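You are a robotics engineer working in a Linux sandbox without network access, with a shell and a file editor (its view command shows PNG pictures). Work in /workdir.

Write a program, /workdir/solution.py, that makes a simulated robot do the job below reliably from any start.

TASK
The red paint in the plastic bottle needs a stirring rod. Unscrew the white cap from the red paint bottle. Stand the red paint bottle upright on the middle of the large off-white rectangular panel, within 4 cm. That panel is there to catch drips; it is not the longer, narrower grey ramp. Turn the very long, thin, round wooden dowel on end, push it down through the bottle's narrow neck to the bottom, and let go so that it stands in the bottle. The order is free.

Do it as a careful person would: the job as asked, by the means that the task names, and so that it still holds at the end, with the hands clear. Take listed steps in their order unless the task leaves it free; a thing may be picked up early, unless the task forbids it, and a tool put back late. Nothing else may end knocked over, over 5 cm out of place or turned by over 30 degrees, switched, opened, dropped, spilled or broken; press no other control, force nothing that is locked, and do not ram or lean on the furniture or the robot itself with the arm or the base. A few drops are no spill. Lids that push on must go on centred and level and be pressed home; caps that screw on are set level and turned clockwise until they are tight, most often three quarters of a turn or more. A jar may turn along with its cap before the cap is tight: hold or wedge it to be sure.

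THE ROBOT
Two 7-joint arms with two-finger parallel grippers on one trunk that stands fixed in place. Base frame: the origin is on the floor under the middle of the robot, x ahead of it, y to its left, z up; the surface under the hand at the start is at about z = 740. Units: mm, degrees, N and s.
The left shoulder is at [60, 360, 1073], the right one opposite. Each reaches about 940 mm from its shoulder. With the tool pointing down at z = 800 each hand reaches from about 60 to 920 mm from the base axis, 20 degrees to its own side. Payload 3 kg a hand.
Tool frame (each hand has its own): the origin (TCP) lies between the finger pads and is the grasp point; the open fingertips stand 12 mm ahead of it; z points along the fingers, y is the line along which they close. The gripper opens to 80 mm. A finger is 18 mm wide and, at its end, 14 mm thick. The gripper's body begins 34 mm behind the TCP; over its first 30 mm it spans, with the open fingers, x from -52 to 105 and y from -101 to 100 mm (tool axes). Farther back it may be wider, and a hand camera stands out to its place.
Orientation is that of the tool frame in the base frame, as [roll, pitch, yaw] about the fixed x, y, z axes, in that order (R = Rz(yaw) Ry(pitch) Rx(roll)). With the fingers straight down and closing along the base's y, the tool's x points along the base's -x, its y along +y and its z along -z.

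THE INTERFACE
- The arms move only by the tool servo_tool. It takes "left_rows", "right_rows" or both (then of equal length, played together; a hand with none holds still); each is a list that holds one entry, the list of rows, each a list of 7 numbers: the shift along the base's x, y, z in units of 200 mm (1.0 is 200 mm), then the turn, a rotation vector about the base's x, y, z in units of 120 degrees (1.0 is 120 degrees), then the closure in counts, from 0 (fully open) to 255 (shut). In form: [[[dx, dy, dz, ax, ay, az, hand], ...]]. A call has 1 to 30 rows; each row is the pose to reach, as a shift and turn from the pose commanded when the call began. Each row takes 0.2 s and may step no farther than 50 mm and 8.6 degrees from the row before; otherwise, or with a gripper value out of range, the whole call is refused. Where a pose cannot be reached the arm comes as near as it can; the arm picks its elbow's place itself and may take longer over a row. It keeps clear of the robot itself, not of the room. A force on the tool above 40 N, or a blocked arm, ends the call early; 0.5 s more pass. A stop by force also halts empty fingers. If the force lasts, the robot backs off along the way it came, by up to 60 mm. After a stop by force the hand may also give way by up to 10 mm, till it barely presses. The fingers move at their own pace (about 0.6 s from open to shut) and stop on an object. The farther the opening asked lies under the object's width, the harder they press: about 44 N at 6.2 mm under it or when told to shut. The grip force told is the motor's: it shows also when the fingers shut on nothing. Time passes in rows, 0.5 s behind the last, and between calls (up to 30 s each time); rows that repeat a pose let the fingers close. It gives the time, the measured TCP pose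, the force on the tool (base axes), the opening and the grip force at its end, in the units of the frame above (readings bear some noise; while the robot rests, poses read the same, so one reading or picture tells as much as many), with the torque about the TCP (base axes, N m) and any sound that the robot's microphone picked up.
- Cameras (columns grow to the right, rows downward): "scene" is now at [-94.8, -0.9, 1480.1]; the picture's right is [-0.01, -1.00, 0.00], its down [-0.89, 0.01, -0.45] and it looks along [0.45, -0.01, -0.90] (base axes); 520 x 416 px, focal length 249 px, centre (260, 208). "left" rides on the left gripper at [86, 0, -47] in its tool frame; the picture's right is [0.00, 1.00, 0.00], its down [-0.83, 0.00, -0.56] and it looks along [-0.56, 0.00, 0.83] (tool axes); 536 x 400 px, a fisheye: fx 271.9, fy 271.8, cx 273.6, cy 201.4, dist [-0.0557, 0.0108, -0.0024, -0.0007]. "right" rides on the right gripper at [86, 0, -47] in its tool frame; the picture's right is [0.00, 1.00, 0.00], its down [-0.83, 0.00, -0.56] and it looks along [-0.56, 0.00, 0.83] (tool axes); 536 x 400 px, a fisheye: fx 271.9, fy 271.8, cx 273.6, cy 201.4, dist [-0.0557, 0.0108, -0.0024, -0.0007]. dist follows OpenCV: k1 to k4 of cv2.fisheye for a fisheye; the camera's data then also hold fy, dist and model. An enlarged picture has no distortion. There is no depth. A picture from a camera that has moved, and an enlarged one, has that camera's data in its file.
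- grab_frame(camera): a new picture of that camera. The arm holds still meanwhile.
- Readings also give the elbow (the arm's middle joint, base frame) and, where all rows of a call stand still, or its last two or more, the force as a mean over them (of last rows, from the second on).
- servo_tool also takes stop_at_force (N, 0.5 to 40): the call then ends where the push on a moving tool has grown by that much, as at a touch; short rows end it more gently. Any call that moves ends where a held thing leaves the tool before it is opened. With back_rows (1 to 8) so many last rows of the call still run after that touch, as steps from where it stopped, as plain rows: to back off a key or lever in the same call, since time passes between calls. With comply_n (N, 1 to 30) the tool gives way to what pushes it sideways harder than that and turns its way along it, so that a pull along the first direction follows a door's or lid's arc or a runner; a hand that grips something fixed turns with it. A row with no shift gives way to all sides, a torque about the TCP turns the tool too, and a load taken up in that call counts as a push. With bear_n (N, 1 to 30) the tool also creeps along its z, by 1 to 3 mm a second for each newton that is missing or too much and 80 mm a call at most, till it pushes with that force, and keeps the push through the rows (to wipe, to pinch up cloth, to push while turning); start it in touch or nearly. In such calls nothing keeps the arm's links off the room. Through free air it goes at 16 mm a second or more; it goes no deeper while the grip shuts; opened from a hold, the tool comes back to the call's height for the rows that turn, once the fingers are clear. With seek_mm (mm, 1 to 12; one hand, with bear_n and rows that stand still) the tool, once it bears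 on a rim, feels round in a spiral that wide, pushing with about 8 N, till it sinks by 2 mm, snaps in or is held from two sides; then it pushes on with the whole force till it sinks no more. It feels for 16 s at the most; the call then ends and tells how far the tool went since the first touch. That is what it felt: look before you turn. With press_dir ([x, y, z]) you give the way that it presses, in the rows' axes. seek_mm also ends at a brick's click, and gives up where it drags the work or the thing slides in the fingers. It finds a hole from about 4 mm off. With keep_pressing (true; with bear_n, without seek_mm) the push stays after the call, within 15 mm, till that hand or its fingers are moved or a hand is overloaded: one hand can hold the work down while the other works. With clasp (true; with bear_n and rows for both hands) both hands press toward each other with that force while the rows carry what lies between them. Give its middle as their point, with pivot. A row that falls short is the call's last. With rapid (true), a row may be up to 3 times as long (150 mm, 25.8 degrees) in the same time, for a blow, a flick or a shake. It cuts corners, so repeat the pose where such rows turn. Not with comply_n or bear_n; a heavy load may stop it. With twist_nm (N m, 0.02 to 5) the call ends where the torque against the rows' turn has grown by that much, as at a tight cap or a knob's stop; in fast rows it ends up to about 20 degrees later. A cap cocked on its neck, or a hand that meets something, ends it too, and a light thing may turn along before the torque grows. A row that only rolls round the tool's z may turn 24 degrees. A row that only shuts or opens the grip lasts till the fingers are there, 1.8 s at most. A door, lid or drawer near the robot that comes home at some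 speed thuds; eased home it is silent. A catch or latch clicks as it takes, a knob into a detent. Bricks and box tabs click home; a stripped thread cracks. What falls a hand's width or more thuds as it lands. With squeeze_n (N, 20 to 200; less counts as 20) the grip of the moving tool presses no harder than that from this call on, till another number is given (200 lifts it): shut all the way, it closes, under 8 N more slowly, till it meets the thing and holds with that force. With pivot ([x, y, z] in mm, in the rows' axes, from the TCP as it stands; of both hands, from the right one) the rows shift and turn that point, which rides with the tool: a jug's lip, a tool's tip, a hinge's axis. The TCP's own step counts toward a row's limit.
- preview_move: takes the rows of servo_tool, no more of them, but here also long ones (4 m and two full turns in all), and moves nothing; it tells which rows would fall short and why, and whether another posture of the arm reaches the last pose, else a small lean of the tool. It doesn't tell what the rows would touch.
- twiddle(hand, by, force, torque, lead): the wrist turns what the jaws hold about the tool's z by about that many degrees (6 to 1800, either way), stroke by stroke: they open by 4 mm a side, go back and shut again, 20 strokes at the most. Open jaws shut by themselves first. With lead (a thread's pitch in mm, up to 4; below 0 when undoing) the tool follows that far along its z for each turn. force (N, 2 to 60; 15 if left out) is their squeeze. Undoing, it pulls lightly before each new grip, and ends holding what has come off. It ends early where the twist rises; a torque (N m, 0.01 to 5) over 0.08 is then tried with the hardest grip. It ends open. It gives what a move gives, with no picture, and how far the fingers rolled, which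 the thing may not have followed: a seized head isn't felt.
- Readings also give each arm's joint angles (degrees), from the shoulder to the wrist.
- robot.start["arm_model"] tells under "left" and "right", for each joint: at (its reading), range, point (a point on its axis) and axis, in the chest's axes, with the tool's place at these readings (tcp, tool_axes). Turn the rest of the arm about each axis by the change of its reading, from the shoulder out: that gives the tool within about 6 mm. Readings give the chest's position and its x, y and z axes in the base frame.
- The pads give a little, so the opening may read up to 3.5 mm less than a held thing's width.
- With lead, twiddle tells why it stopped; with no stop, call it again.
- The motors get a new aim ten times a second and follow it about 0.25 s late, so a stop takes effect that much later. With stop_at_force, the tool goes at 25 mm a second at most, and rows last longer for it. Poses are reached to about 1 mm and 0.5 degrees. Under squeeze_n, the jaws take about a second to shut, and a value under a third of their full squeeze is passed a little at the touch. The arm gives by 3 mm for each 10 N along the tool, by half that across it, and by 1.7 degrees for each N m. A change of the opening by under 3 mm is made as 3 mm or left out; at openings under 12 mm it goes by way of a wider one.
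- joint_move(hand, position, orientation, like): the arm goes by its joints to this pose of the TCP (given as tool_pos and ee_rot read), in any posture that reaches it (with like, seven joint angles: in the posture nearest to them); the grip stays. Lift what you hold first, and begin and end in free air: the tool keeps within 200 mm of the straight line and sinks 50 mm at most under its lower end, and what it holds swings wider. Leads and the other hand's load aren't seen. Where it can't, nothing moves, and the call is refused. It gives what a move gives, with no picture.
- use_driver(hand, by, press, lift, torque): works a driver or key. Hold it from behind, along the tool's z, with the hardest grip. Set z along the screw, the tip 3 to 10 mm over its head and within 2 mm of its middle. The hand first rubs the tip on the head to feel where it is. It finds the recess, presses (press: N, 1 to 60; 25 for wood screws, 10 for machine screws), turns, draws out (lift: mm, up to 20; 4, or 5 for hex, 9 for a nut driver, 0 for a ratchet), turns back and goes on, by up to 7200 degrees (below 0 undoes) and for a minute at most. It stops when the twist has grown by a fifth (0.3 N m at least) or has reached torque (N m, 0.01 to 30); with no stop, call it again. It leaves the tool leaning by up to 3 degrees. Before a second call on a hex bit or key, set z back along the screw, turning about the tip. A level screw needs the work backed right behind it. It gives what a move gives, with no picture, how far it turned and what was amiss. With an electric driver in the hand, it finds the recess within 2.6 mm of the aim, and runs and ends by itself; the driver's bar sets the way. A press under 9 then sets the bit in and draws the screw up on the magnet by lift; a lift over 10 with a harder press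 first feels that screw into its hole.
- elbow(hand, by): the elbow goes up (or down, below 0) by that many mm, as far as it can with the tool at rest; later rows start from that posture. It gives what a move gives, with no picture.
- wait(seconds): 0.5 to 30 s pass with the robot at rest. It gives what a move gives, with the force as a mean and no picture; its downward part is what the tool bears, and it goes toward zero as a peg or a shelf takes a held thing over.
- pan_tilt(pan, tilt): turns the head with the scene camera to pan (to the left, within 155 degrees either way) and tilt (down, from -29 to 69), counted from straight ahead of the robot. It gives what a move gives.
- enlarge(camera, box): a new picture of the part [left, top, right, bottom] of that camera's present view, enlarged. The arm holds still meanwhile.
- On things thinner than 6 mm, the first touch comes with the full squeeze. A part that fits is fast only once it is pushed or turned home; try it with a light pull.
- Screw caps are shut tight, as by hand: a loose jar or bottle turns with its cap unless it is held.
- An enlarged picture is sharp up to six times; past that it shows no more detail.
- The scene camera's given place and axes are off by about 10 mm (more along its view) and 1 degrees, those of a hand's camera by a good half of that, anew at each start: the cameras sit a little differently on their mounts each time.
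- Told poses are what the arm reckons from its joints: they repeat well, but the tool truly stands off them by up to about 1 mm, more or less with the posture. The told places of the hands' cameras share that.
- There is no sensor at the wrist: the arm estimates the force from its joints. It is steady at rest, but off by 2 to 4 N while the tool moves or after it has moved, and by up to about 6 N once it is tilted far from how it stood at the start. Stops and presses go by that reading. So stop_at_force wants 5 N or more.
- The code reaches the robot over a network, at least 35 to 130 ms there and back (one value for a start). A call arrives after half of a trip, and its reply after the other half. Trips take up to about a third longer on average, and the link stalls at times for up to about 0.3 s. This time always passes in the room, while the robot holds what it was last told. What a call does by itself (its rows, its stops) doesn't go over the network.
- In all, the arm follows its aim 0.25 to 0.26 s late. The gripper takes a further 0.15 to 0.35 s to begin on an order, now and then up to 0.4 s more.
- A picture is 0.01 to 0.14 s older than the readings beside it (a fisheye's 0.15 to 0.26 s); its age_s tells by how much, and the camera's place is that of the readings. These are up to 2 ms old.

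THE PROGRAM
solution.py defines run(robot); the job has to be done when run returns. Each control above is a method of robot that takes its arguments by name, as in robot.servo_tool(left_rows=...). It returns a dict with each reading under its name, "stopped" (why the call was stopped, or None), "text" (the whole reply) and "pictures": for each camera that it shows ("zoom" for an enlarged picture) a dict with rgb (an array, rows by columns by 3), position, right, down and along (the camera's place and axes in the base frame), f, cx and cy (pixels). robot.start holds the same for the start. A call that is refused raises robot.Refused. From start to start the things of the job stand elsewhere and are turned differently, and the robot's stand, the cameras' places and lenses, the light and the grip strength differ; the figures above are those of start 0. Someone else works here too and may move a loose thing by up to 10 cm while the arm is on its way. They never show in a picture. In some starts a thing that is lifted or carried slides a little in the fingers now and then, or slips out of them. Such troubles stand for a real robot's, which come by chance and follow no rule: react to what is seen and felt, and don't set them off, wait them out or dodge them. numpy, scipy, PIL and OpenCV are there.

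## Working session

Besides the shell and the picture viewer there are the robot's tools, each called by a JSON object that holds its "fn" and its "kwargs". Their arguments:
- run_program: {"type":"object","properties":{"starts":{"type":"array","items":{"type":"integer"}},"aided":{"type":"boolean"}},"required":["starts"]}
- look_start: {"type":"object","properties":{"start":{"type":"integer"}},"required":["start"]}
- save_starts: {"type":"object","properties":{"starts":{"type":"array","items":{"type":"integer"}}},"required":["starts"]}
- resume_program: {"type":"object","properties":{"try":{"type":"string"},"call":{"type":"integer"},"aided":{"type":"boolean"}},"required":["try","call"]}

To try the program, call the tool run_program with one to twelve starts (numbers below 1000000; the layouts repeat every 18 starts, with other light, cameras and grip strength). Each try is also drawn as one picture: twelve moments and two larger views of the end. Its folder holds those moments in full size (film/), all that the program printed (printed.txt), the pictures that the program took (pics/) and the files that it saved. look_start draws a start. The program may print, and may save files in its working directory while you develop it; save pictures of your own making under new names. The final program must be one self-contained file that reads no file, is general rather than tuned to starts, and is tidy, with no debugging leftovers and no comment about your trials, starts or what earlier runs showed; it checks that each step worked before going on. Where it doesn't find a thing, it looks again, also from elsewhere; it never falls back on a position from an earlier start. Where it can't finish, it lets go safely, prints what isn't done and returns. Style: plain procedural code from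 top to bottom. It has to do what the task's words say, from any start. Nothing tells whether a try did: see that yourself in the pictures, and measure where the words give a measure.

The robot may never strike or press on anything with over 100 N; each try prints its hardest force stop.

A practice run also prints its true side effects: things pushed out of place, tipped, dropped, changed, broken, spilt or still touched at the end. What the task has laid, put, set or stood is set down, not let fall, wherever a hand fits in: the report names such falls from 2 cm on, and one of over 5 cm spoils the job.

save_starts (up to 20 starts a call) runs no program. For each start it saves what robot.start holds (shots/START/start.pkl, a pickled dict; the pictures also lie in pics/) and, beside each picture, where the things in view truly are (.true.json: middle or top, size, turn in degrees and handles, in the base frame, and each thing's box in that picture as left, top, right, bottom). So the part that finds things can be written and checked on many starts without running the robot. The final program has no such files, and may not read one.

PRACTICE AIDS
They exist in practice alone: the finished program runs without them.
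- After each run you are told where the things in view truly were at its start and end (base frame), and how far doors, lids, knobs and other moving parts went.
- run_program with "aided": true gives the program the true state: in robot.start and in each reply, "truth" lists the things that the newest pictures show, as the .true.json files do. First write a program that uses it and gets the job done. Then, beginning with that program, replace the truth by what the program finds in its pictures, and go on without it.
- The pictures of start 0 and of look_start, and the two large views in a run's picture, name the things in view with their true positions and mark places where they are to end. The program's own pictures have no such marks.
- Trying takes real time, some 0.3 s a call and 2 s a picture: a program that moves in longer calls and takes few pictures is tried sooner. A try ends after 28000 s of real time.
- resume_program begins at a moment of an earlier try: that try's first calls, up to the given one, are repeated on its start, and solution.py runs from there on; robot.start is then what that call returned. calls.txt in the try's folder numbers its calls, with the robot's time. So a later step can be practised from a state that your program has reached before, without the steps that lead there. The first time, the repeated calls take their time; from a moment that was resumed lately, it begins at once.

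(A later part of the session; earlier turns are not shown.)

{"fn": "run_program", "kwargs": {"starts": [17,9,113,116,134,136], "aided": true}}

```text
start 17: the program ran to its end; ended at 580 s after 457 calls; force stops 3, the hardest at 40 N; side effects: none; picture: runs/028_start17/film.png
truly, at the start (base frame, mm): red paint bottle middle [582.0, 156.0, 806.0], turned -97.0 degrees; spare floor panel middle [410.0, 251.0, 744.0], turned -82.0 degrees; wooden dowel middle [450.0, -172.0, 742.0], turned -30.0 degrees; lid middle [582.0, 156.0, 862.0], turned -97.0 degrees; paint brush middle [764.0, 341.0, 745.0], turned 5.0 degrees
truly, at the end (base frame, mm): red paint bottle middle [582.0, 156.0, 806.0], turned -97.0 degrees; spare floor panel middle [410.0, 251.0, 744.0], turned -82.0 degrees; wooden dowel middle [575.0, -261.0, 742.0], turned 25.0 degrees; green battery middle [680.0, -300.0, 750.0], turned -86.0 degrees; spare wheel middle [690.0, -213.0, 751.0], turned -86.0 degrees; yellow wire end middle [652.0, -451.0, 741.0], turned -85.0 degrees; stray screw middle [713.0, -402.0, 742.0], turned -149.0 degrees; stray screw middle [738.0, -378.0, 742.0], turned 55.0 degrees; truck front wheels middle [462.0, -515.0, 783.0], turned to -0.0 degrees (shut 0.0, open 360.0); model pallet middle [775.0, -205.0, 745.0], turned -99.0 degrees; model pallet middle [795.0, -325.0, 745.0], turned -69.0 degrees; model timber middle [750.0, -110.0, 747.0], turned -86.0 degrees; model timber middle [735.0, -88.0, 747.0], turned -85.0 degrees; near cab door middle [375.0, -495.0, 899.0], turned to 0.0 degrees (shut 0.0, open 80.0); model truck middle [462.0, -707.0, 885.0], turned -90.0 degrees; model pallet middle [850.0, -430.0, 745.0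], turned -22.0 degrees
truly, parts that move: near cab door turns from 0 (shut) to 80 (open) degrees: 0 at the start, 0 to 0 on the way, 0 at the end; far cab door turns from 0 (shut) to 80 (open) degrees: 0 at the start, 0 to 0 on the way, 0 at the end; truck front wheels turns from 0 (shut) to 360 (open) degrees: -0 at the start, -0 to -0 on the way, -0 at the end
580 The open bottle stands on the panel with the dowel in it.

start 9: the program ran to its end; ended at 698 s after 549 calls; force stops 5, the hardest at 40 N; side effects: spare wheel was pushed out of place; stray screw was pushed out of place; picture: runs/028_start9/film.png
truly, at the start (base frame, mm): red paint bottle middle [415.0, 277.0, 806.0], turned -8.0 degrees; spare floor panel middle [456.0, 525.0, 744.0], turned 139.0 degrees; wooden dowel middle [450.0, -222.0, 742.0], turned -30.0 degrees; lid middle [415.0, 277.0, 862.0], turned -8.0 degrees
truly, at the end (base frame, mm): red paint bottle middle [415.0, 277.0, 806.0], turned -8.0 degrees; spare floor panel middle [456.0, 525.0, 744.0], turned 139.0 degrees; wooden dowel middle [609.0, -331.0, 742.0], turned -131.0 degrees; green battery middle [680.0, -351.0, 750.0], turned -87.0 degrees; yellow wire end middle [652.0, -501.0, 741.0], turned -85.0 degrees; stray screw middle [713.0, -452.0, 742.0], turned -149.0 degrees; stray screw middle [738.0, -428.0, 742.0], turned 55.0 degrees; spare wheel middle [736.0, -293.0, 751.0], turned -92.0 degrees; truck front wheels middle [462.0, -565.0, 783.0], turned to -0.0 degrees (shut 0.0, open 360.0); model pallet middle [795.0, -375.0, 745.0], turned -69.0 degrees; far cab door middle [549.0, -545.0, 899.0], turned to 0.0 degrees (shut 0.0, open 80.0); stray screw middle [723.0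, -189.0, 742.0], turned -165.0 degrees; model pallet middle [801.0, -262.0, 745.0], turned -69.0 degrees; model timber middle [750.0, -160.0, 747.0], turned -86.0 degrees; model truck middle [462.0, -757.0, 885.0], turned -90.0 degrees; model timber middle [735.0, -138.0, 747.0], turned -85.0 degrees
truly, parts that move: near cab door turns from 0 (shut) to 80 (open) degrees: 0 at the start, 0 to 0 on the way, 0 at the end; far cab door turns from 0 (shut) to 80 (open) degrees: 0 at the start, 0 to 0 on the way, 0 at the end; truck front wheels turns from 0 (shut) to 360 (open) degrees: -0 at the start, -0 to -0 on the way, -0 at the end
109 Setback: the dowel is not where it was.
698 The open bottle stands on the panel with the dowel in it.

start 113: the program ran to its end; ended at 569 s after 451 calls; force stops 0; side effects: stray screw was pushed out of place; picture: runs/028_start113/film.png
truly, at the start (base frame, mm): red paint bottle middle [412.0, 50.0, 806.0], turned 3.0 degrees; spare floor panel middle [476.0, 311.0, 744.0], turned 21.0 degrees; wooden dowel middle [450.0, -222.0, 742.0], turned -30.0 degrees; spare wheel middle [670.0, -245.0, 751.0], turned -90.0 degrees; far cab door middle [549.0, -545.0, 899.0], turned to 0.0 degrees (shut 0.0, open 80.0); green battery middle [680.0, -350.0, 750.0], turned -86.0 degrees; model timber middle [735.0, -138.0, 747.0], turned -85.0 degrees; model timber middle [750.0, -160.0, 747.0], turned -86.0 degrees; lid middle [412.0, 50.0, 862.0], turned 3.0 degrees; model pallet middle [775.0, -255.0, 745.0], turned -99.0 degrees; near cab door middle [375.0, -545.0, 899.0], turned to 0.0 degrees (shut 0.0, open 80.0); model timber middle [760.0, -75.0, 747.0], turned -104.0 degrees; model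 skip middle [680.0, 5.0, 763.0], turned 0.0 degrees
truly, at the end (base frame, mm): red paint bottle middle [412.0, 50.0, 806.0], turned 3.0 degrees; spare floor panel middle [476.0, 311.0, 744.0], turned 21.0 degrees; wooden dowel middle [599.0, -312.0, 742.0], turned -36.0 degrees; green battery middle [680.0, -350.0, 750.0], turned -86.0 degrees; spare wheel middle [693.0, -261.0, 751.0], turned -89.0 degrees; stray screw middle [713.0, -453.0, 742.0], turned -149.0 degrees; stray screw middle [738.0, -428.0, 742.0], turned 55.0 degrees; model pallet middle [775.0, -255.0, 745.0], turned -99.0 degrees; model pallet middle [795.0, -375.0, 745.0], turned -69.0 degrees; truck front wheels middle [462.0, -565.0, 783.0], turned to -0.0 degrees (shut 0.0, open 360.0); model timber middle [750.0, -160.0, 747.0], turned -86.0 degrees; model timber middle [735.0, -138.0, 747.0], turned -85.0 degrees; model truck middle [462.0, -757.0, 885.0], turned -90.0 degrees; model pallet middle [850.0, -480.0, 745.0], turned -22.0 degrees; model pallet middle [875.0, -290.0, 745.0], turned -117.0 degrees; near cab door middle [375.0, -545.0, 899.0], turned to 0.0 degrees (shut 0.0, open 80.0)
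truly, parts that move: far cab door turns from 0 (shut) to 80 (open) degrees: 0 at the start, 0 to 0 on the way, 0 at the end; near cab door turns from 0 (shut) to 80 (open) degrees: 0 at the start, 0 to 0 on the way, 0 at the end; truck front wheels turns from 0 (shut) to 360 (open) degrees: -0 at the start, -0 to -0 on the way, -0 at the end
568 The open bottle stands on the panel with the dowel in it.

start 116: the program ran to its end; ended at 561 s after 437 calls; force stops 4, the hardest at 40 N; side effects: dowel was dropped, not set down; dowel was not pressed home; picture: runs/028_start116/film.png
truly, at the start (base frame, mm): red paint bottle middle [564.0, -103.0, 806.0], turned 85.0 degrees; spare floor panel middle [414.0, 382.0, 744.0], turned -178.0 degrees; wooden dowel middle [450.0, -272.0, 742.0], turned -30.0 degrees; lid middle [564.0, -103.0, 862.0], turned 85.0 degrees; spare wheel middle [670.0, -295.0, 751.0], turned -90.0 degrees; model timber middle [735.0, -188.0, 747.0], turned -85.0 degrees; model skip middle [680.0, -45.0, 763.0], turned 0.0 degrees; model timber middle [750.0, -210.0, 747.0], turned -86.0 degrees; far cab door middle [549.0, -595.0, 899.0], turned to 0.0 degrees (shut 0.0, open 80.0); green battery middle [680.0, -400.0, 750.0], turned -86.0 degrees; model timber middle [760.0, -125.0, 747.0], turned -104.0 degrees; model pallet middle [775.0, -305.0, 745.0], turned -99.0 degrees
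truly, at the end (base frame, mm): red paint bottle middle [564.0, -103.0, 806.0], turned 85.0 degrees; spare floor panel middle [414.0, 382.0, 744.0], turned -178.0 degrees; wooden dowel middle [151.0, 57.0, 48.0], turned 23.0 degrees; near cab door middle [375.0, -595.0, 899.0], turned to 0.0 degrees (shut 0.0, open 80.0); far cab door middle [549.0, -595.0, 899.0], turned to 0.0 degrees (shut 0.0, open 80.0); lid middle [564.0, -103.0, 862.0], turned 85.0 degrees
truly, parts that move: far cab door turns from 0 (shut) to 80 (open) degrees: 0 at the start, 0 to 0 on the way, 0 at the end; near cab door turns from 0 (shut) to 80 (open) degrees: 0 at the start, 0 to 0 on the way, 0 at the end; truck front wheels turns from 0 (shut) to 360 (open) degrees: -0 at the start, -0 to -0 on the way, -0 at the end
524 Setback: the dowel is not where it was.
558 Setback: the dowel is not to be seen.
561 Not done: exp.

start 134: the program ran to its end; ended at 581 s after 448 calls; force stops 0; side effects: none; picture: runs/028_start134/film.png
truly, at the start (base frame, mm): red paint bottle middle [564.0, -103.0, 806.0], turned 85.0 degrees; spare floor panel middle [414.0, 382.0, 744.0], turned -178.0 degrees; wooden dowel middle [450.0, -272.0, 742.0], turned -30.0 degrees; lid middle [564.0, -103.0, 862.0], turned 85.0 degrees; far cab door middle [549.0, -595.0, 899.0], turned to 0.0 degrees (shut 0.0, open 80.0); near cab door middle [375.0, -595.0, 899.0], turned to 0.0 degrees (shut 0.0, open 80.0); spare wheel middle [670.0, -295.0, 751.0], turned -90.0 degrees; green battery middle [680.0, -400.0, 750.0], turned -86.0 degrees; model truck middle [462.0, -807.0, 885.0], turned -90.0 degrees; truck front wheels middle [462.0, -615.0, 783.0], turned to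 -0.0 degrees (shut 0.0, open 360.0); model pallet middle [775.0, -305.0, 745.0], turned -99.0 degrees; model timber middle [735.0, -188.0, 747.0], turned -85.0 degrees
truly, at the end (base frame, mm): red paint bottle middle [564.0, -103.0, 806.0], turned 85.0 degrees; spare floor panel middle [414.0, 382.0, 744.0], turned -178.0 degrees; wooden dowel middle [532.0, -314.0, 742.0], turned -25.0 degrees; spare wheel middle [670.0, -295.0, 751.0], turned -90.0 degrees; green battery middle [680.0, -400.0, 750.0], turned -86.0 degrees; model pallet middle [775.0, -305.0, 745.0], turned -99.0 degrees; truck front wheels middle [462.0, -615.0, 783.0], turned to -0.0 degrees (shut 0.0, open 360.0); model timber middle [735.0, -188.0, 747.0], turned -85.0 degrees; model timber middle [750.0, -210.0, 747.0], turned -86.0 degrees; lid middle [564.0, -103.0, 862.0], turned 85.0 degrees; far cab door middle [549.0, -595.0, 899.0], turned to 0.0 degrees (shut 0.0, open 80.0); model pallet middle [795.0, -425.0, 745.0], turned -69.0 degrees; near cab door middle [375.0, -595.0, 899.0], turned to 0.0 degrees (shut 0.0, open 80.0); model truck middle [462.0, -807.0, 885.0], turned -90.0 degrees; model timber middle [760.0, -125.0, 747.0], turned -104.0 degrees; model skip middle [680.0, -45.0, 763.0], turned 0.0 degrees
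truly, parts that move: far cab door turns from 0 (shut) to 80 (open) degrees: 0 at the start, 0 to 0 on the way, 0 at the end; near cab door turns from 0 (shut) to 80 (open) degrees: 0 at the start, 0 to 0 on the way, 0 at the end; truck front wheels turns from 0 (shut) to 360 (open) degrees: -0 at the start, -0 to -0 on the way, -0 at the end
581 The open bottle stands on the panel with the dowel in it.

start 136: the program ran to its end; ended at 592 s after 457 calls; force stops 2, the hardest at 40 N; side effects: dowel was dropped, not set down; picture: runs/028_start136/film.png
truly, at the start (base frame, mm): red paint bottle middle [534.0, 103.0, 806.0], turned 145.0 degrees; spare floor panel middle [465.0, 285.0, 744.0], turned -127.0 degrees; wooden dowel middle [450.0, -222.0, 742.0], turned -30.0 degrees; lid middle [534.0, 103.0, 862.0], turned 145.0 degrees; paint brush middle [764.0, 291.0, 745.0], turned 5.0 degrees; paint stirrer middle [791.0, 334.0, 744.0], turned -10.0 degrees; model skip middle [680.0, 5.0, 763.0], turned 0.0 degrees; model timber middle [735.0, -138.0, 747.0], turned -85.0 degrees; model timber middle [750.0, -160.0, 747.0], turned -86.0 degrees; model timber middle [760.0, -75.0, 747.0], turned -104.0 degrees; spare wheel middle [670.0, -245.0, 751.0], turned -90.0 degrees; yellow duster middle [773.0, 156.0, 740.0], its own corners [[673.0, 260.0, 741.0], [667.0, 62.0, 741.0], [866.0, 56.0, 742.0], [872.0, 253.0, 741.0]], 100% lying open; mixing cup middle [870.0, 430.0, 770.0], turned -90.0 degrees; cup of nuts middle [805.0, 15.0, 770.0], turned -90.0 degrees; paint pot middle [895.0, 340.0, 763.0], turned -90.0 degrees
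truly, at the end (base frame, mm): red paint bottle middle [534.0, 103.0, 806.0], turned 145.0 degrees; spare floor panel middle [465.0, 285.0, 744.0], turned -127.0 degrees; wooden dowel middle [257.0, -178.0, 147.0], turned -92.0 degrees; stray screw middle [641.0, -181.0, 742.0], turned 20.0 degrees; spare wheel middle [670.0, -245.0, 751.0], turned -90.0 degrees; near cab door middle [375.0, -545.0, 899.0], turned to 0.0 degrees (shut 0.0, open 80.0); green battery middle [680.0, -350.0, 750.0], turned -86.0 degrees; truck front wheels middle [462.0, -565.0, 783.0], turned to -0.0 degrees (shut 0.0, open 360.0); lid middle [534.0, 103.0, 862.0], turned 145.0 degrees; model skip middle [680.0, 5.0, 763.0], turned 0.0 degrees; model timber middle [735.0, -138.0, 747.0], turned -85.0 degrees; model timber middle [750.0, -160.0, 747.0], turned -86.0 degrees; far cab door middle [549.0, -545.0, 899.0], turned to 0.0 degrees (shut 0.0, open 80.0); model truck middle [462.0, -757.0, 885.0], turned -90.0 degrees; model pallet middle [775.0, -255.0, 745.0], turned -99.0 degrees
truly, parts that move: near cab door turns from 0 (shut) to 80 (open) degrees: 0 at the start, 0 to 0 on the way, 0 at the end; far cab door turns from 0 (shut) to 80 (open) degrees: 0 at the start, 0 to 0 on the way, 0 at the end; truck front wheels turns from 0 (shut) to 360 (open) degrees: -0 at the start, -0 to -0 on the way, -0 at the end
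592 The open bottle stands on the panel with the dowel in it.
```

```bash
cd /workdir; cp dev/final_v1.py solution.py; for s in 17 116 136; do echo == $s; grep "EXP\|PRINT" runs/028_start$s/trace.txt | awk '{$2="";print}' | cut -c1-100; done
```

```text
== 17
28.3  0 h 0 t 0.5 z1 0.5 z2 0.5 gap 3.9 ok 1 stops 1 0 held 3.9
40.5  1 h 0.7 t 0.4 z1 1.2 z2 0.8 gap 3.9 ok 1 stops 0 0 held -
52.0  2 h 0 t 0.3 z1 0.3 z2 0.3 gap 3.9 ok 1 stops 0 0 held -
64.0  3 h 0.7 t 0.5 z1 0.9 z2 0.9 gap 3.9 ok 1 stops 0 0 held -
75.6  4 h 0 t 0.5 z1 0.5 z2 0.5 gap 3.9 ok 1 stops 0 0 held -
87.9  5 h 0.7 t 0.3 z1 0.8 z2 0.8 gap 3.9 ok 1 stops 0 0 held -
98.8  6 h 0 t 0.6 z1 0.6 z2 0.6 gap 3.9 ok 1 stops 0 0 held -
111.3  7 h 0.7 t 0.3 z1 0.5 z2 0.5 gap 3.9 ok 1 stops 0 0 held -
122.2  8 h 0 t 0.4 z1 0.4 z2 0.4 gap 3.9 ok 1 stops 0 0 held -
134.2  9 h 0.7 t 0.4 z1 1.7 z2 1.6 gap 3.9 ok 1 stops 0 0 held -
144.5  10 h 0 t 0.6 z1 0.6 z2 0.6 gap 3.9 ok 1 stops 0 0 held -
156.4  11 h 0.7 t 0.5 z1 0.5 z2 1.0 gap 3.9 ok 1 stops 0 0 held -
167.5  12 h 0 t 0.6 z1 0.6 z2 0.5 gap 3.9 ok 1 stops 0 0 held -
180.0  13 h 0.7 t 0.5 z1 1.0 z2 1.0 gap 3.9 ok 1 stops 0 0 held -
191.4  14 h 0 t 0.6 z1 0.6 z2 0.6 gap 3.9 ok 1 stops 0 0 held -
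203.2  15 h 0.7 t 0.4 z1 0.5 z2 1.0 gap 3.9 ok 1 stops 0 0 held -
217.8  16 h 0 t 0.4 z1 0.4 z2 0.4 gap 3.9 ok 1 stops 1 0 held 3.9
230.1  17 h 0.7 t 0.3 z1 1.5 z2 1.4 gap 3.9 ok 1 stops 0 0 held -
241.7  18 h 0 t 0.3 z1 0.3 z2 0.3 gap 3.9 ok 1 stops 0 0 held -
253.8  19 h 0.7 t 0.5 z1 1.5 z2 1.5 gap 3.9 ok 1 stops 0 0 held -
265.0  20 h 0 t 0.1 z1 0.1 z2 0.1 gap 3.9 ok 1 stops 0 0 held -
277.6  21 h 0.7 t 0.4 z1 1.2 z2 0.7 gap 3.9 ok 1 stops 0 0 held -
288.5  22 h 0 t 0.5 z1 0.5 z2 0.5 gap 3.9 ok 1 stops 0 0 held -
300.8  23 h 0.7 t 0.2 z1 0.5 z2 1.5 gap 3.9 ok 1 stops 0 0 held -
312.7  24 h 0 t 0.5 z1 0.5 z2 0.5 gap 3.9 ok 1 stops 0 0 held -
324.6  25 h 0.7 t 0.2 z1 0.7 z2 0.7 gap 3.9 ok 1 stops 0 0 held -
335.7  26 h 0 t 0.7 z1 0.7 z2 0.7 gap 3.9 ok 1 stops 0 0 held -
347.7  27 h 0.7 t 0.3 z1 0.6 z2 0.6 gap 3.9 ok 1 stops 0 0 held -
359.5  28 h 0 t 0.5 z1 0.5 z2 0.5 gap 3.9 ok 1 stops 0 0 held -
371.7  29 h 0.7 t 0.5 z1 0.7 z2 0.5 gap 3.9 ok 1 stops 0 0 held -
382.7  30 h 0 t 0.3 z1 0.3 z2 0.2 gap 3.9 ok 1 stops 0 0 held -
395.5  31 h 0.7 t 0.6 z1 0.8 z2 0.9 gap 3.9 ok 1 stops 0 0 held -
406.7  32 h 0 t 0.7 z1 0.7 z2 0.6 gap 3.9 ok 1 stops 0 0 held -
422.3  33 h 0.7 t 0.5 z1 0.6 z2 0.7 gap 3.9 ok 1 stops 1 0 held 3.9
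433.2  34 h 0 t 0.6 z1 0.6 z2 0.6 gap 3.9 ok 1 stops 0 0 held -
445.2  35 h 0.7 t 0.5 z1 0.5 z2 1.5 gap 3.9 ok 1 stops 0 0 held -
461.3  36 h 0.5 t 0.6 z1 0.7 z2 0.8 gap 3.9 ok 1 stops 0 0 held 3.9
477.4  37 h 0.5 t 0.4 z1 0.7 z2 0.7 gap 3.9 ok 1 stops 0 0 held 3.9
494.2  38 h 1.0 t 0.5 z1 1.4 z2 1.5 gap 3.9 ok 1 stops 0 0 held 3.9
510.4  39 h 1.0 t 0.3 z1 1.6 z2 1.5 gap 3.9 ok 1 stops 0 0 held 3.9
526.6  40 h 1.5 t 0.4 z1 1.5 z2 1.4 gap 3.9 ok 1 stops 0 0 held 3.6
543.9  41 h 1.5 t 0.3 z1 1.7 z2 1.8 gap 3.9 ok 1 stops 0 0 held 3.9
560.7  42 h 2.0 t 0.5 z1 2.3 z2 2.4 gap 3.9 ok 1 stops 0 0 held 3.9
577.2  43 h 2.0 t 0.3 z1 2.9 z2 2.8 gap 3.9 ok 1 stops 0 0 held 3.9
579.5  The open bottle stands on the panel with the dowel in it.
== 116
27.1  0 h 0 t 0.4 z1 0.4 z2 0.4 gap 3.8 ok 1 stops 0 0 held -
39.3  1 h 0.7 t 0.3 z1 1.4 z2 1.4 gap 3.8 ok 1 stops 0 0 held -
50.4  2 h 0 t 0.3 z1 0.3 z2 0.4 gap 3.8 ok 1 stops 0 0 held -
63.0  3 h 0.7 t 0.1 z1 0.1 z2 1.3 gap 3.8 ok 1 stops 0 0 held -
74.5  4 h 0 t 0.3 z1 0.3 z2 0.3 gap 3.8 ok 1 stops 0 0 held -
89.9  5 h 0.7 t 0.2 z1 0.6 z2 0.6 gap 3.8 ok 1 stops 1 0 held 3.8
101.4  6 h 0 t 0.3 z1 0.3 z2 0.2 gap 3.8 ok 1 stops 0 0 held -
113.7  7 h 0.7 t 0.2 z1 1.4 z2 1.3 gap 3.8 ok 1 stops 0 0 held -
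125.4  8 h 0 t 0.4 z1 0.4 z2 0.4 gap 3.8 ok 1 stops 0 0 held -
137.4  9 h 0.7 t 0.4 z1 1.3 z2 1.3 gap 3.8 ok 1 stops 0 0 held -
148.7  10 h 0 t 0.3 z1 0.3 z2 0.3 gap 3.8 ok 1 stops 0 0 held -
161.3  11 h 0.7 t 0.2 z1 1.5 z2 1.5 gap 3.8 ok 1 stops 0 0 held -
173.0  12 h 0 t 0.3 z1 0.3 z2 0.5 gap 3.8 ok 1 stops 0 0 held -
184.7  13 h 0.7 t 0.3 z1 0.3 z2 1.2 gap 3.8 ok 1 stops 0 0 held -
195.1  14 h 0 t 0.1 z1 0.1 z2 0.1 gap 3.8 ok 1 stops 0 0 held -
207.6  15 h 0.7 t 0.3 z1 1.3 z2 1.3 gap 3.8 ok 1 stops 0 0 held -
219.8  16 h 0 t 0.4 z1 0.4 z2 0.5 gap 3.8 ok 1 stops 0 0 held -
235.4  17 h 0.7 t 0.3 z1 0.3 z2 0.8 gap 3.8 ok 1 stops 1 0 held 3.8
246.2  18 h 0 t 0.3 z1 0.3 z2 0.3 gap 3.8 ok 1 stops 0 0 held -
259.2  19 h 0.7 t 0.2 z1 1.0 z2 0.9 gap 3.8 ok 1 stops 0 0 held -
270.8  20 h 0 t 0.5 z1 0.5 z2 0.6 gap 3.8 ok 1 stops 0 0 held -
282.9  21 h 0.7 t 0.3 z1 1.4 z2 1.1 gap 3.8 ok 1 stops 0 0 held -
293.9  22 h 0 t 0.3 z1 0.3 z2 0.4 gap 3.8 ok 1 stops 0 0 held -
306.8  23 h 0.7 t 0.2 z1 0.2 z2 1.4 gap 3.8 ok 1 stops 0 0 held -
318.4  24 h 0 t 0.5 z1 0.5 z2 0.5 gap 3.8 ok 1 stops 0 0 held -
329.7  25 h 0.7 t 0.4 z1 0.4 z2 0.9 gap 3.8 ok 1 stops 0 0 held -
341.0  26 h 0 t 0.4 z1 0.4 z2 0.4 gap 3.8 ok 1 stops 0 0 held -
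352.7  27 h 0.7 t 0.3 z1 1.1 z2 0.8 gap 3.8 ok 1 stops 0 0 held -
364.5  28 h 0 t 0.3 z1 0.3 z2 0.3 gap 3.8 ok 1 stops 0 0 held -
379.6  29 h 0.7 t 0.4 z1 0.4 z2 1.4 gap 3.8 ok 1 stops 1 0 held 3.8
391.0  30 h 0 t 0.4 z1 0.4 z2 0.3 gap 3.8 ok 1 stops 0 0 held -
406.9  31 h 0.7 t 0.3 z1 0.5 z2 0.4 gap 3.8 ok 1 stops 1 0 held 3.8
418.6  32 h 0 t 0.3 z1 0.3 z2 0.3 gap 3.8 ok 1 stops 0 0 held -
431.0  33 h 0.7 t 0.5 z1 1.3 z2 1.4 gap 3.8 ok 1 stops 0 0 held -
441.5  34 h 0 t 0.4 z1 0.4 z2 0.4 gap 3.8 ok 1 stops 0 0 held -
452.6  35 h 0.7 t 0.4 z1 0.5 z2 0.5 gap 3.8 ok 1 stops 0 0 held -
468.2  36 h 0.5 t 0.4 z1 0.6 z2 0.6 gap 3.8 ok 1 stops 0 0 held 3.8
487.6  37 h 0.5 t 0.3 z1 0.4 z2 0.5 gap 3.8 ok 1 stops 0 0 held 3.8
504.1  38 h 1.0 t 0.3 z1 1.3 z2 1.3 gap 3.8 ok 1 stops 0 0 held 3.8
520.2  39 h 1.0 t 0.2 z1 1.3 z2 1.3 gap 3.8 ok 1 stops 0 0 held 3.8
523.7  Setback: the dowel is not where it was.
558.2  Setback: the dowel is not to be seen.
561.3  Not done: exp.
== 136
27.3  0 h 0 t 0.4 z1 0.4 z2 0.4 gap 3.8 ok 1 stops 0 0 held -
39.9  1 h 0.7 t 0.3 z1 0.8 z2 0.8 gap 3.8 ok 1 stops 0 0 held -
52.0  2 h 0 t 0.4 z1 0.4 z2 0.4 gap 3.8 ok 1 stops 0 0 held -
63.9  3 h 0.7 t 0.1 z1 1.5 z2 1.4 gap 3.8 ok 1 stops 0 0 held -
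75.9  4 h 0 t 0.2 z1 0.2 z2 0.3 gap 3.8 ok 1 stops 0 0 held -
88.4  5 h 0.7 t 0.3 z1 1.1 z2 1.1 gap 3.8 ok 1 stops 0 0 held -
100.0  6 h 0 t 0.3 z1 0.3 z2 0.2 gap 3.8 ok 1 stops 0 0 held -
112.1  7 h 0.7 t 0.5 z1 0.9 z2 0.9 gap 3.8 ok 1 stops 0 0 held -
123.7  8 h 0 t 0.1 z1 0.1 z2 0.2 gap 3.8 ok 1 stops 0 0 held -
136.3  9 h 0.7 t 0.3 z1 0.3 z2 0.9 gap 3.8 ok 1 stops 0 0 held -
148.1  10 h 0 t 0.5 z1 0.5 z2 0.5 gap 3.8 ok 1 stops 0 0 held -
160.1  11 h 0.7 t 0.3 z1 1.4 z2 1.4 gap 3.8 ok 1 stops 0 0 held -
171.2  12 h 0 t 0.5 z1 0.5 z2 0.5 gap 3.8 ok 1 stops 0 0 held -
183.3  13 h 0.7 t 0.5 z1 0.4 z2 1.0 gap 3.8 ok 1 stops 0 0 held -
195.1  14 h 0 t 0.4 z1 0.4 z2 0.3 gap 3.8 ok 1 stops 0 0 held -
210.8  15 h 0.7 t 0.5 z1 1.3 z2 1.2 gap 3.8 ok 1 stops 1 0 held 3.8
222.3  16 h 0 t 0.4 z1 0.4 z2 1.3 gap 3.8 ok 1 stops 0 0 held -
234.2  17 h 0.7 t 0.4 z1 1.1 z2 1.1 gap 3.8 ok 1 stops 0 0 held -
245.4  18 h 0 t 0.5 z1 0.5 z2 0.5 gap 3.8 ok 1 stops 0 0 held -
258.1  19 h 0.7 t 0.4 z1 1.7 z2 1.2 gap 3.8 ok 1 stops 0 0 held -
269.8  20 h 0 t 0.4 z1 0.4 z2 0.4 gap 3.8 ok 1 stops 0 0 held -
282.6  21 h 0.7 t 0.3 z1 0.8 z2 0.7 gap 3.8 ok 1 stops 0 0 held -
294.4  22 h 0 t 0.5 z1 0.5 z2 0.5 gap 3.8 ok 1 stops 0 0 held -
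307.6  23 h 0.7 t 0.4 z1 1.2 z2 0.7 gap 3.8 ok 1 stops 0 0 held -
322.7  24 h 0 t 0.4 z1 0.4 z2 0.4 gap 3.8 ok 1 stops 1 0 held 3.8
335.8  25 h 0.7 t 0.2 z1 0.5 z2 1.1 gap 3.8 ok 1 stops 0 0 held -
346.9  26 h 0 t 0.2 z1 0.2 z2 0.3 gap 3.8 ok 1 stops 0 0 held -
359.2  27 h 0.7 t 0.6 z1 1.2 z2 1.2 gap 3.8 ok 1 stops 0 0 held -
370.6  28 h 0 t 0.4 z1 0.4 z2 0.4 gap 3.8 ok 1 stops 0 0 held -
383.5  29 h 0.7 t 0.3 z1 1.4 z2 1.4 gap 3.8 ok 1 stops 0 0 held -
395.1  30 h 0 t 0.4 z1 0.4 z2 0.4 gap 3.8 ok 1 stops 0 0 held -
407.4  31 h 0.7 t 0.4 z1 0.6 z2 0.6 gap 3.8 ok 1 stops 0 0 held -
418.5  32 h 0 t 0.2 z1 0.2 z2 0.2 gap 3.8 ok 1 stops 0 0 held -
431.2  33 h 0.7 t 0.5 z1 0.6 z2 0.9 gap 3.8 ok 1 stops 0 0 held -
442.1  34 h 0 t 0.6 z1 0.6 z2 0.6 gap 3.8 ok 1 stops 0 0 held -
454.8  35 h 0.7 t 0.5 z1 0.6 z2 0.6 gap 3.8 ok 1 stops 0 0 held -
471.8  36 h 0.5 t 0.3 z1 0.4 z2 0.8 gap 3.8 ok 1 stops 0 0 held 3.8
488.7  37 h 0.5 t 0.4 z1 0.4 z2 0.4 gap 3.8 ok 1 stops 0 0 held 3.8
505.1  38 h 1.0 t 0.5 z1 1.4 z2 1.4 gap 3.8 ok 1 stops 0 0 held 3.8
521.2  39 h 1.0 t 0.3 z1 1.5 z2 1.4 gap 3.8 ok 1 stops 0 0 held 3.8
538.0  40 h 1.5 t 0.2 z1 1.6 z2 1.5 gap 3.8 ok 1 stops 0 0 held 3.8
555.4  41 h 1.5 t 0.4 z1 1.4 z2 1.3 gap 3.8 ok 1 stops 0 0 held 3.8
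572.8  42 h 2.0 t 0.3 z1 1.8 z2 1.9 gap 3.8 ok 1 stops 0 0 held 3.8
589.6  43 h 2.0 t 0.5 z1 2.5 z2 2.6 gap 3.8 ok 1 stops 0 0 held 3.8
592.0  The open bottle stands on the panel with the dowel in it.
```

```bash
cd /workdir; for s in 17 9 113 116 134 136; do echo == $s; grep "PIC" runs/028_start$s/trace.txt | grep -o "^ *[0-9.]* \|dowel\[[^]]*\]" | tr -d '\n' | sed 's/dowel//g; s/\.0//g'; echo; done; grep -h EXP runs/028_*/trace.txt | awk '$3<36{n[$5]++; a[$5]+=$17; b[$5]+=$18; ok[$5]+=$15} END{for(h in n) print h, n[h], "stops in touch",a[h],"in grasp",b[h],"ok",ok[h]}'; grep -h EXP runs/028_*/trace.txt | awk '$3>=36{print $5,$11,$13,$15,$20}' | sort | awk '{printf "%s; ", $0}'
```

```text
== 17
   2 [450, -172, 742]   3.6 [450, -172, 742]   7.5 [450, -172, 742]  13.8 [450, -172, 742]  16.3 [450, -172, 742]  67 [458, -176, 742] 114.3 [467, -180, 742] 159.4 [475, -185, 742] 206.3 [482, -189, 742] 256.9 [490, -195, 742] 304.1 [498, -201, 742] 350.7 [505, -207, 742] 398.6 [513, -213, 742] 448.2 [522, -218, 742] 464.6 [529, -224, 742] 480.7 [536, -230, 742] 497.5 [544, -236, 742] 513.7 [551, -242, 742] 530.4 [554, -242, 742] 547.2 [561, -248, 742] 564 [568, -254, 742]
== 9
   1.4 [450, -222, 742]   3.8 [450, -222, 742]   7.7 [450, -222, 742]  14 [450, -222, 742]  16.4 [450, -222, 742]  63 [460, -227, 742] 108.7 [445, -217, 742] 114.9 [445, -217, 742] 120.1 [445, -217, 742] 125 [445, -217, 742] 131.1 [445, -217, 742] 133.5 [445, -217, 742] 187.3 [453, -224, 742] 236.6 [464, -230, 742] 282.1 [473, -238, 742] 329.6 [484, -244, 742] 375.6 [493, -251, 742] 421.4 [503, -257, 742] 466.9 [512, -263, 742] 517.4 [523, -269, 742] 565.1 [533, -278, 742] 581.9 [543, -285, 742] 598.2 [553, -292, 742] 614.8 [563, -300, 742] 631.4 [573, -307, 742] 648.9 [579, -310, 742] 665.3 [588, -317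, 742] 681.8 [599, -324, 742]
== 113
   1.8 [450, -222, 742]   4.3 [450, -222, 742]   8.1 [450, -222, 742]  14.4 [450, -222, 742]  16.7 [450, -222, 742]  62.1 [459, -226, 742] 109.9 [468, -231, 742] 157.7 [476, -236, 742] 204 [484, -242, 742] 250.2 [494, -248, 742] 296.5 [503, -253, 742] 343.6 [513, -258, 742] 391.1 [522, -263, 742] 439.6 [530, -268, 742] 456 [539, -274, 742] 471.6 [549, -279, 742] 487.4 [557, -285, 742] 503.7 [565, -290, 742] 520 [574, -296, 742] 537.3 [582, -301, 742] 553.5 [591, -307, 742]
== 116
   2.6 [450, -272, 742]   5.1 [450, -272, 742]   9.5 [450, -272, 742]  15.7 [450, -272, 742]  18.1 [450, -272, 742]  66.1 [442, -268, 742] 116.8 [434, -264, 742] 164.4 [426, -259, 742] 210.9 [418, -255, 742] 262.3 [410, -252, 742] 310.1 [403, -247, 742] 355.8 [395, -243, 742] 410.4 [387, -238, 742] 455.7 [380, -234, 742] 471.5 [373, -231, 742] 491 [364, -227, 742] 507.4 [356, -223, 742] 523.7 [151, 57, 48] 530.4 [151, 57, 48] 536.3 [151, 57, 48] 536.3 [151, 57, 48] 538.9 [151, 57, 48] 541.7 [151, 57, 48] 543.7 [151, 57, 48] 545.5 [151, 57, 48] 548 [151, 57, 48] 551.8 [151, 57, 48] 555.2 [151, 57, 48]
== 134
   2.2 [450, -272, 742]   4.8 [450, -272, 742]   9.3 [450, -272, 742]  15.9 [450, -272, 742]  18.4 [450, -272, 742]  66.6 [455, -276, 742] 113.9 [460, -279, 742] 159.7 [464, -281, 742] 206.8 [469, -283, 742] 253.5 [474, -285, 742] 303 [479, -288, 742] 351.5 [484, -289, 742] 399.1 [488, -292, 742] 447.2 [493, -295, 742] 464.2 [498, -297, 742] 481.5 [503, -300, 742] 499.1 [508, -302, 742] 516.7 [513, -304, 742] 533.4 [517, -306, 742] 549.6 [522, -309, 742] 566.2 [527, -311, 742]
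== 136
   2.4 [450, -222, 742]   5.3 [450, -222, 742]   9.3 [450, -222, 742]  15.7 [450, -222, 742]  18.2 [450, -222, 742]  67.1 [444, -218, 742] 115.3 [438, -214, 742] 163.3 [432, -211, 742] 214.2 [427, -207, 742] 261.3 [421, -204, 742] 310.8 [415, -201, 742] 362.4 [410, -197, 742] 410.6 [404, -194, 742] 458 [398, -191, 742] 475.2 [392, -188, 742] 492.1 [385, -184, 742] 509 [379, -180, 742] 524.6 [373, -177, 742] 541.4 [368, -175, 742] 559 [361, -171, 742] 576.4 [355, -168, 742]
0.7 112 stops in touch 6 in grasp 0 ok 110
0 112 stops in touch 6 in grasp 1 ok 110
0.5 0.3 3.9 1 3.9; 0.5 0.4 3.8 1 3.8; 0.5 0.4 3.9 1 3.9; 0.5 0.5 3.8 1 3.8; 0.5 0.5 3.9 1 3.9; 0.5 0.6 3.8 1 3.8; 0.5 0.7 3.9 1 3.9; 0.5 0.8 3.7 1 3.7; 0.5 0.8 3.7 1 3.7; 0.5 0.8 3.8 1 3.8; 0.5 0.8 3.9 1 3.9; 0.5 0.9 3.9 1 3.9; 1.0 1.1 3.9 1 3.9; 1.0 1.3 3.8 1 3.8; 1.0 1.3 3.8 1 3.8; 1.0 1.3 3.9 1 3.9; 1.0 1.3 3.9 1 3.9; 1.0 1.4 3.8 1 3.8; 1.0 1.4 3.8 1 3.8; 1.0 1.5 3.9 1 3.9; 1.0 1.5 3.9 1 3.9; 1.0 1.5 3.9 1 3.9; 1.0 1.7 3.7 1 3.7; 1.0 1.9 3.7 1 3.7; 1.5 1.1 3.9 1 3.9; 1.5 1.3 3.8 1 3.8; 1.5 1.4 3.9 1 3.6; 1.5 1.5 3.8 1 3.8; 1.5 1.6 3.9 1 3.9; 1.5 1.8 3.9 1 3.9; 1.5 1.9 3.7 1 3.7; 1.5 1.9 3.9 1 3.9; 1.5 1.9 3.9 1 3.9; 1.5 2.0 3.7 1 3.7; 2.0 1.7 3.9 1 3.9; 2.0 1.7 3.9 1 3.9; 2.0 1.9 3.8 1 3.8; 2.0 2.0 3.9 1 3.9; 2.0 2.4 3.9 1 3.9; 2.0 2.5 3.7 1 3.7; 2.0 2.5 3.9 1 3.9; 2.0 2.6 3.8 1 3.8; 2.0 2.7 3.7 1 3.7; 2.0 2.8 3.9 1 3.9; 
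```

```bash
cd /workdir; for f in $(grep -l "right hand lost\|dowel slipped\|dowel has shifted" runs/*/trace.txt); do echo $f faults=$(grep -c FAULT $f); grep -B3 -m1 "left the tool\|dowel slipped\|dowel has shifted" $f | cut -c1-150; done 2>/dev/null | head -90; echo; grep -h "measure_tip" runs/01[89]_*/trace.txt runs/02[0-6]_*/trace.txt | grep -- "->" | sed 's/.*measure_tip (, //; s/<.*//' | awk '{printf "%s | ", $0}' | tr -s ' '
```

```text
runs/013_start1/trace.txt faults=0
  25.9   r [381.9, 7.9, 886.2] F[0.2, 1.8, 0.4] gap 28.3 q 19 9 29 139 -8 32 0  
  25.9 PIC 8 carry<bring_bottle bottle[381.0, 7.0, 807.0] t0 panel[465.0, 433.0, 744.0] t0 dowel[400.0, -222.0, 742.0] t90 lid[381.0, 6.0, 863.0] t0
  25.9 fit_bottle ({}, [381.2   7.8 765. ]) -> ([381.8   7.7 741.5], [-0.2  0.2], 0.94) < carry
  28.3   r [381.1, 7.4, 908.7] F[0.8, -0.6, -2.3] gap 0.0 q 18 5 30 139 -4 35 -2 stopped in row 3 (right hand): the held thing left the tool; the comm
runs/016_start1/trace.txt faults=3
 158.0   r [475.0, -71.4, 1083.6] F[-0.5, 2.3, -3.3] gap 9.6 q -22 -5 35 144 101 84 39  
   SOUND ['heard: thud']
 159.0   r [475.0, -71.4, 1083.6] F[-0.5, 2.2, -3.3] gap 0.0 q -22 -5 35 144 101 84 39  
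 159.0 PRINT Setback: the dowel slipped out of the fingers.
runs/016_start14/trace.txt faults=3
 192.8   r [478.3, 28.6, 1084.5] F[-0.2, -2.8, -4.0] gap 9.9 q -25 2 52 136 109 70 38  
   SOUND ['heard: thud']
 193.7   r [478.3, 28.6, 1084.5] F[0.0, -2.8, -3.9] gap 0.0 q -25 2 52 136 109 70 38  
 193.7 PRINT Setback: the dowel slipped out of the fingers.
runs/016_start15/trace.txt faults=4
 166.1   r [473.8, -313.8, 779.8] F[-0.1, 0.3, -0.7] gap 9.5 q -17 19 17 150 -28 12 -33  
 167.2   r [473.8, -313.8, 779.8] F[-0.2, 0.2, -0.6] gap 0.0 q -17 19 17 150 -28 12 -33  
 169.4   r [473.7, -314.0, 929.7] F[-0.9, 1.4, -2.2] gap 0.0 q -25 -10 33 152 8 36 -60  
 169.4 PRINT Setback: the dowel slipped out of the fingers.
runs/016_start4/trace.txt faults=2
 160.8   r [488.1, -193.9, 1083.6] F[-5.1, 2.5, -0.3] gap 9.9 q -58 -5 51 143 86 97 39  
   SOUND ['heard: thud']
 162.0   r [488.1, -193.9, 1083.6] F[-5.1, 2.5, -0.3] gap 0.0 q -58 -5 51 143 86 97 39  
 162.0 PRINT Setback: the dowel slipped out of the fingers.
runs/016_start9/trace.txt faults=3
 174.8   r [477.8, -65.6, 980.0] F[0.0, -0.2, 0.9] gap 9.6 q -10 -2 42 137 23 38 105  
   SOUND ['heard: thud']
 175.9   r [477.8, -65.6, 980.0] F[0.1, -0.2, 0.9] gap 0.0 q -10 -2 42 137 23 38 105  
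 175.9 PRINT Setback: the dowel slipped out of the fingers.
runs/023_start127/trace.txt faults=3
 149.3   r [350.3, -309.1, 780.3] F[-0.3, 0.3, -1.1] gap 3.8 q -80 -34 114 163 87 31 -109  
 151.4   r [350.4, -309.7, 930.3] F[-0.8, 0.3, -0.4] gap 3.8 q -39 -52 60 169 54 58 -87  
 151.4 pinch_dowel  -> None < pick_dowel
 153.2   r [375.2, -260.2, 939.4] F[-0.5, -0.2, 0.0] gap 0.0 q -44 -55 68 160 55 65 -53 stopped in row 7 (right hand): the held thing left the tool; t

 264.2 find_hanging_dowel -> (243.25, -0.31) | 264.2 find_hanging_dowel -> (305.67, -0.30) | [ 0. 9.5 -190.5]) -> [ 0.7 9.3 -192.1] | 298.8 find_hanging_dowel -> (235.82, -0.18) | 298.8 find_hanging_dowel -> (299.60, -0.19) | [ 0. 9.5 -190.5]) -> [ 1.6 12.2 -191.4] | 266.5 find_hanging_dowel -> (239.61, -0.30) | 266.5 find_hanging_dowel -> (304.04, -0.28) | [ 0. 9.5 -190.5]) -> [ 2.1 13.4 -195.6] | 182.8 find_hanging_dowel -> (235.45, -0.19) | 182.8 find_hanging_dowel -> (298.08, -0.19) | [ 0. 9.5 -190.5]) -> [ 0.2 10.6 -190.2] | 171.0 find_hanging_dowel -> (241.37, -0.32) | 171.0 find_hanging_dowel -> (304.00, -0.31) | [ 0. 9.5 -190.5]) -> [ 0.3 10.2 -193. ] | 182.2 find_hanging_dowel -> (227.70, -0.25) | 182.2 find_hanging_dowel -> (293.92, -0.27) | [ 0. 9.5 -190.5]) -> [ 1.9 17.1 -191.2] | 191.1 find_hanging_dowel -> (240.12, -0.29) | 191.1 find_hanging_dowel -> (306.64, -0.29) | [ 0. 9.5 -195.5]) -> [ -1.7 17.8 -198.2] | 167.9 find_hanging_dowel -> (243.48, -0.30) | 167.9 find_hanging_dowel -> (306.20, -0.29) | [ 0. 9.5 -230.5]) -> [ -1.5 10.8 -230.9] | 195.5 find_hanging_dowel -> (231.33, -0.22) | 195.5 find_hanging_dowel -> (310.42, -0.24) | [ 0. 9.5 -240.5]) -> [ -0.6 38.7 -239.2] | 173.8 find_hanging_dowel -> (240.13, -0.25) | 173.8 find_hanging_dowel -> (304.04, -0.26) | [ 0. 9.5 -170.5]) -> [ 0.6 13.1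 -173.4] | 179.6 find_hanging_dowel -> (236.87, -0.24) | 179.6 find_hanging_dowel -> (299.65, -0.24) | [ 0. 9.5 -160.5]) -> [ -0.8 10.6 -165.2] | 165.9 find_hanging_dowel -> (238.15, -0.32) | 165.9 find_hanging_dowel -> (300.60, -0.33) | [ 0. 9.5 -165.5]) -> [ -0. 9.5 -175. ] | 175.0 find_hanging_dowel -> (244.63, -0.24) | 175.0 find_hanging_dowel -> (307.51, -0.20) | [ 0. 9.5 -165.5]) -> [ 1.6 11.3 -166. ] | 170.8 find_hanging_dowel -> (238.17, -0.22) | 170.8 find_hanging_dowel -> (300.75, -0.23) | [ 0. 9.5 -240.5]) -> [ -0.2 10.5 -241. ] | 197.2 find_hanging_dowel -> (248.72, -0.20) | 197.2 find_hanging_dowel -> (309.88, -0.19) | [ 0. 9.5 -240.5]) -> [ 2.4 8.4 -240.8] | 153.6 find_hanging_dowel -> (243.51, -0.33) | 153.6 find_hanging_dowel -> (304.42, -0.32) | [ 0. 9.5 -190.5]) -> [ 1. 7.1 -195.8] | 171.3 find_hanging_dowel -> (237.39, -0.29) | 171.3 find_hanging_dowel -> (301.51, -0.28) | [ 0. 9.5 -190.5]) -> [ -0.4 13.4 -190.8] | 172.1 find_hanging_dowel -> (242.14, -0.25) | 172.1 find_hanging_dowel -> (304.16, -0.26) | [ 0. 9.5 -190.5]) -> [ 1.2 9.7 -193.3] | 172.5 find_hanging_dowel -> (235.93, -0.18) | 172.5 find_hanging_dowel -> (298.44, -0.19) | [ 0. 9.5 -190.5]) -> [ 2. 10.4 -191.3] | 170.0 find_hanging_dowel -> (240.43, -0.28) | 170.0 find_hanging_dowel -> (307.37, -0.26) | [ 0. 9.5 -190.5]) -> [ 0.1 19.7 -191.2] | 207.1 find_hanging_dowel -> (235.34, -0.33) | 207.1 find_hanging_dowel -> (301.65, -0.34) | [ 0. 9.5 -190.5]) -> [ -2.4 17.9 -192.5] | 200.7 find_hanging_dowel -> (242.14, -0.26) | 200.7 find_hanging_dowel -> (303.30, -0.25) | [ 0. 9.5 -190.5]) -> [ 0.7 7.3 -195. ] | 174.0 find_hanging_dowel -> (239.50, -0.26) | 174.0 find_hanging_dowel -> (304.45, -0.24) | [ 0. 9.5 -190.5]) -> [ 0.1 15. -191.5] | 187.3 find_hanging_dowel -> (234.91, -0.22) | 187.3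 find_hanging_dowel -> (297.51, -0.23) | [ 0. 9.5 -190.5]) -> [ -0.2 11. -189.4] | 178.2 find_hanging_dowel -> (240.81, -0.24) | 178.2 find_hanging_dowel -> (303.85, -0.24) | [ 0. 9.5 -190.5]) -> [ 0.4 11.3 -191.7] | 202.0 find_hanging_dowel -> (237.41, -0.29) | 202.0 find_hanging_dowel -> (299.50, -0.28) | [ 0. 9.5 -190.5]) -> [ -0.4 9.6 -193. ] | 202.9 find_hanging_dowel -> (237.09, -0.35) | 202.9 find_hanging_dowel -> (308.50, -0.35) | [ 0. 9.5 -190.5]) -> [ 1.8 27.4 -193.1] | 182.8 find_hanging_dowel -> (240.71, -0.22) | 182.8 find_hanging_dowel -> (302.84, -0.21) | [ 0. 9.5 -190.5]) -> [ -0. 9.9 -192.9] | 167.2 find_hanging_dowel -> (242.21, -0.28) | 167.2 find_hanging_dowel -> (304.51, -0.26) | [ 0. 9.5 -190.5]) -> [ 1.2 10.3 -192. ] | 180.2 find_hanging_dowel -> (246.20, -0.29) | 180.2 find_hanging_dowel -> (308.10, -0.29) | [ 0. 9.5 -190.5]) -> [ 0.6 8.4 -193.1] | 168.5 find_hanging_dowel -> (234.01, -0.22) | 168.5 find_hanging_dowel -> (298.92, -0.22) | [ 0. 9.5 -190.5]) -> [ -0.8 15.3 -194.1] | 
```

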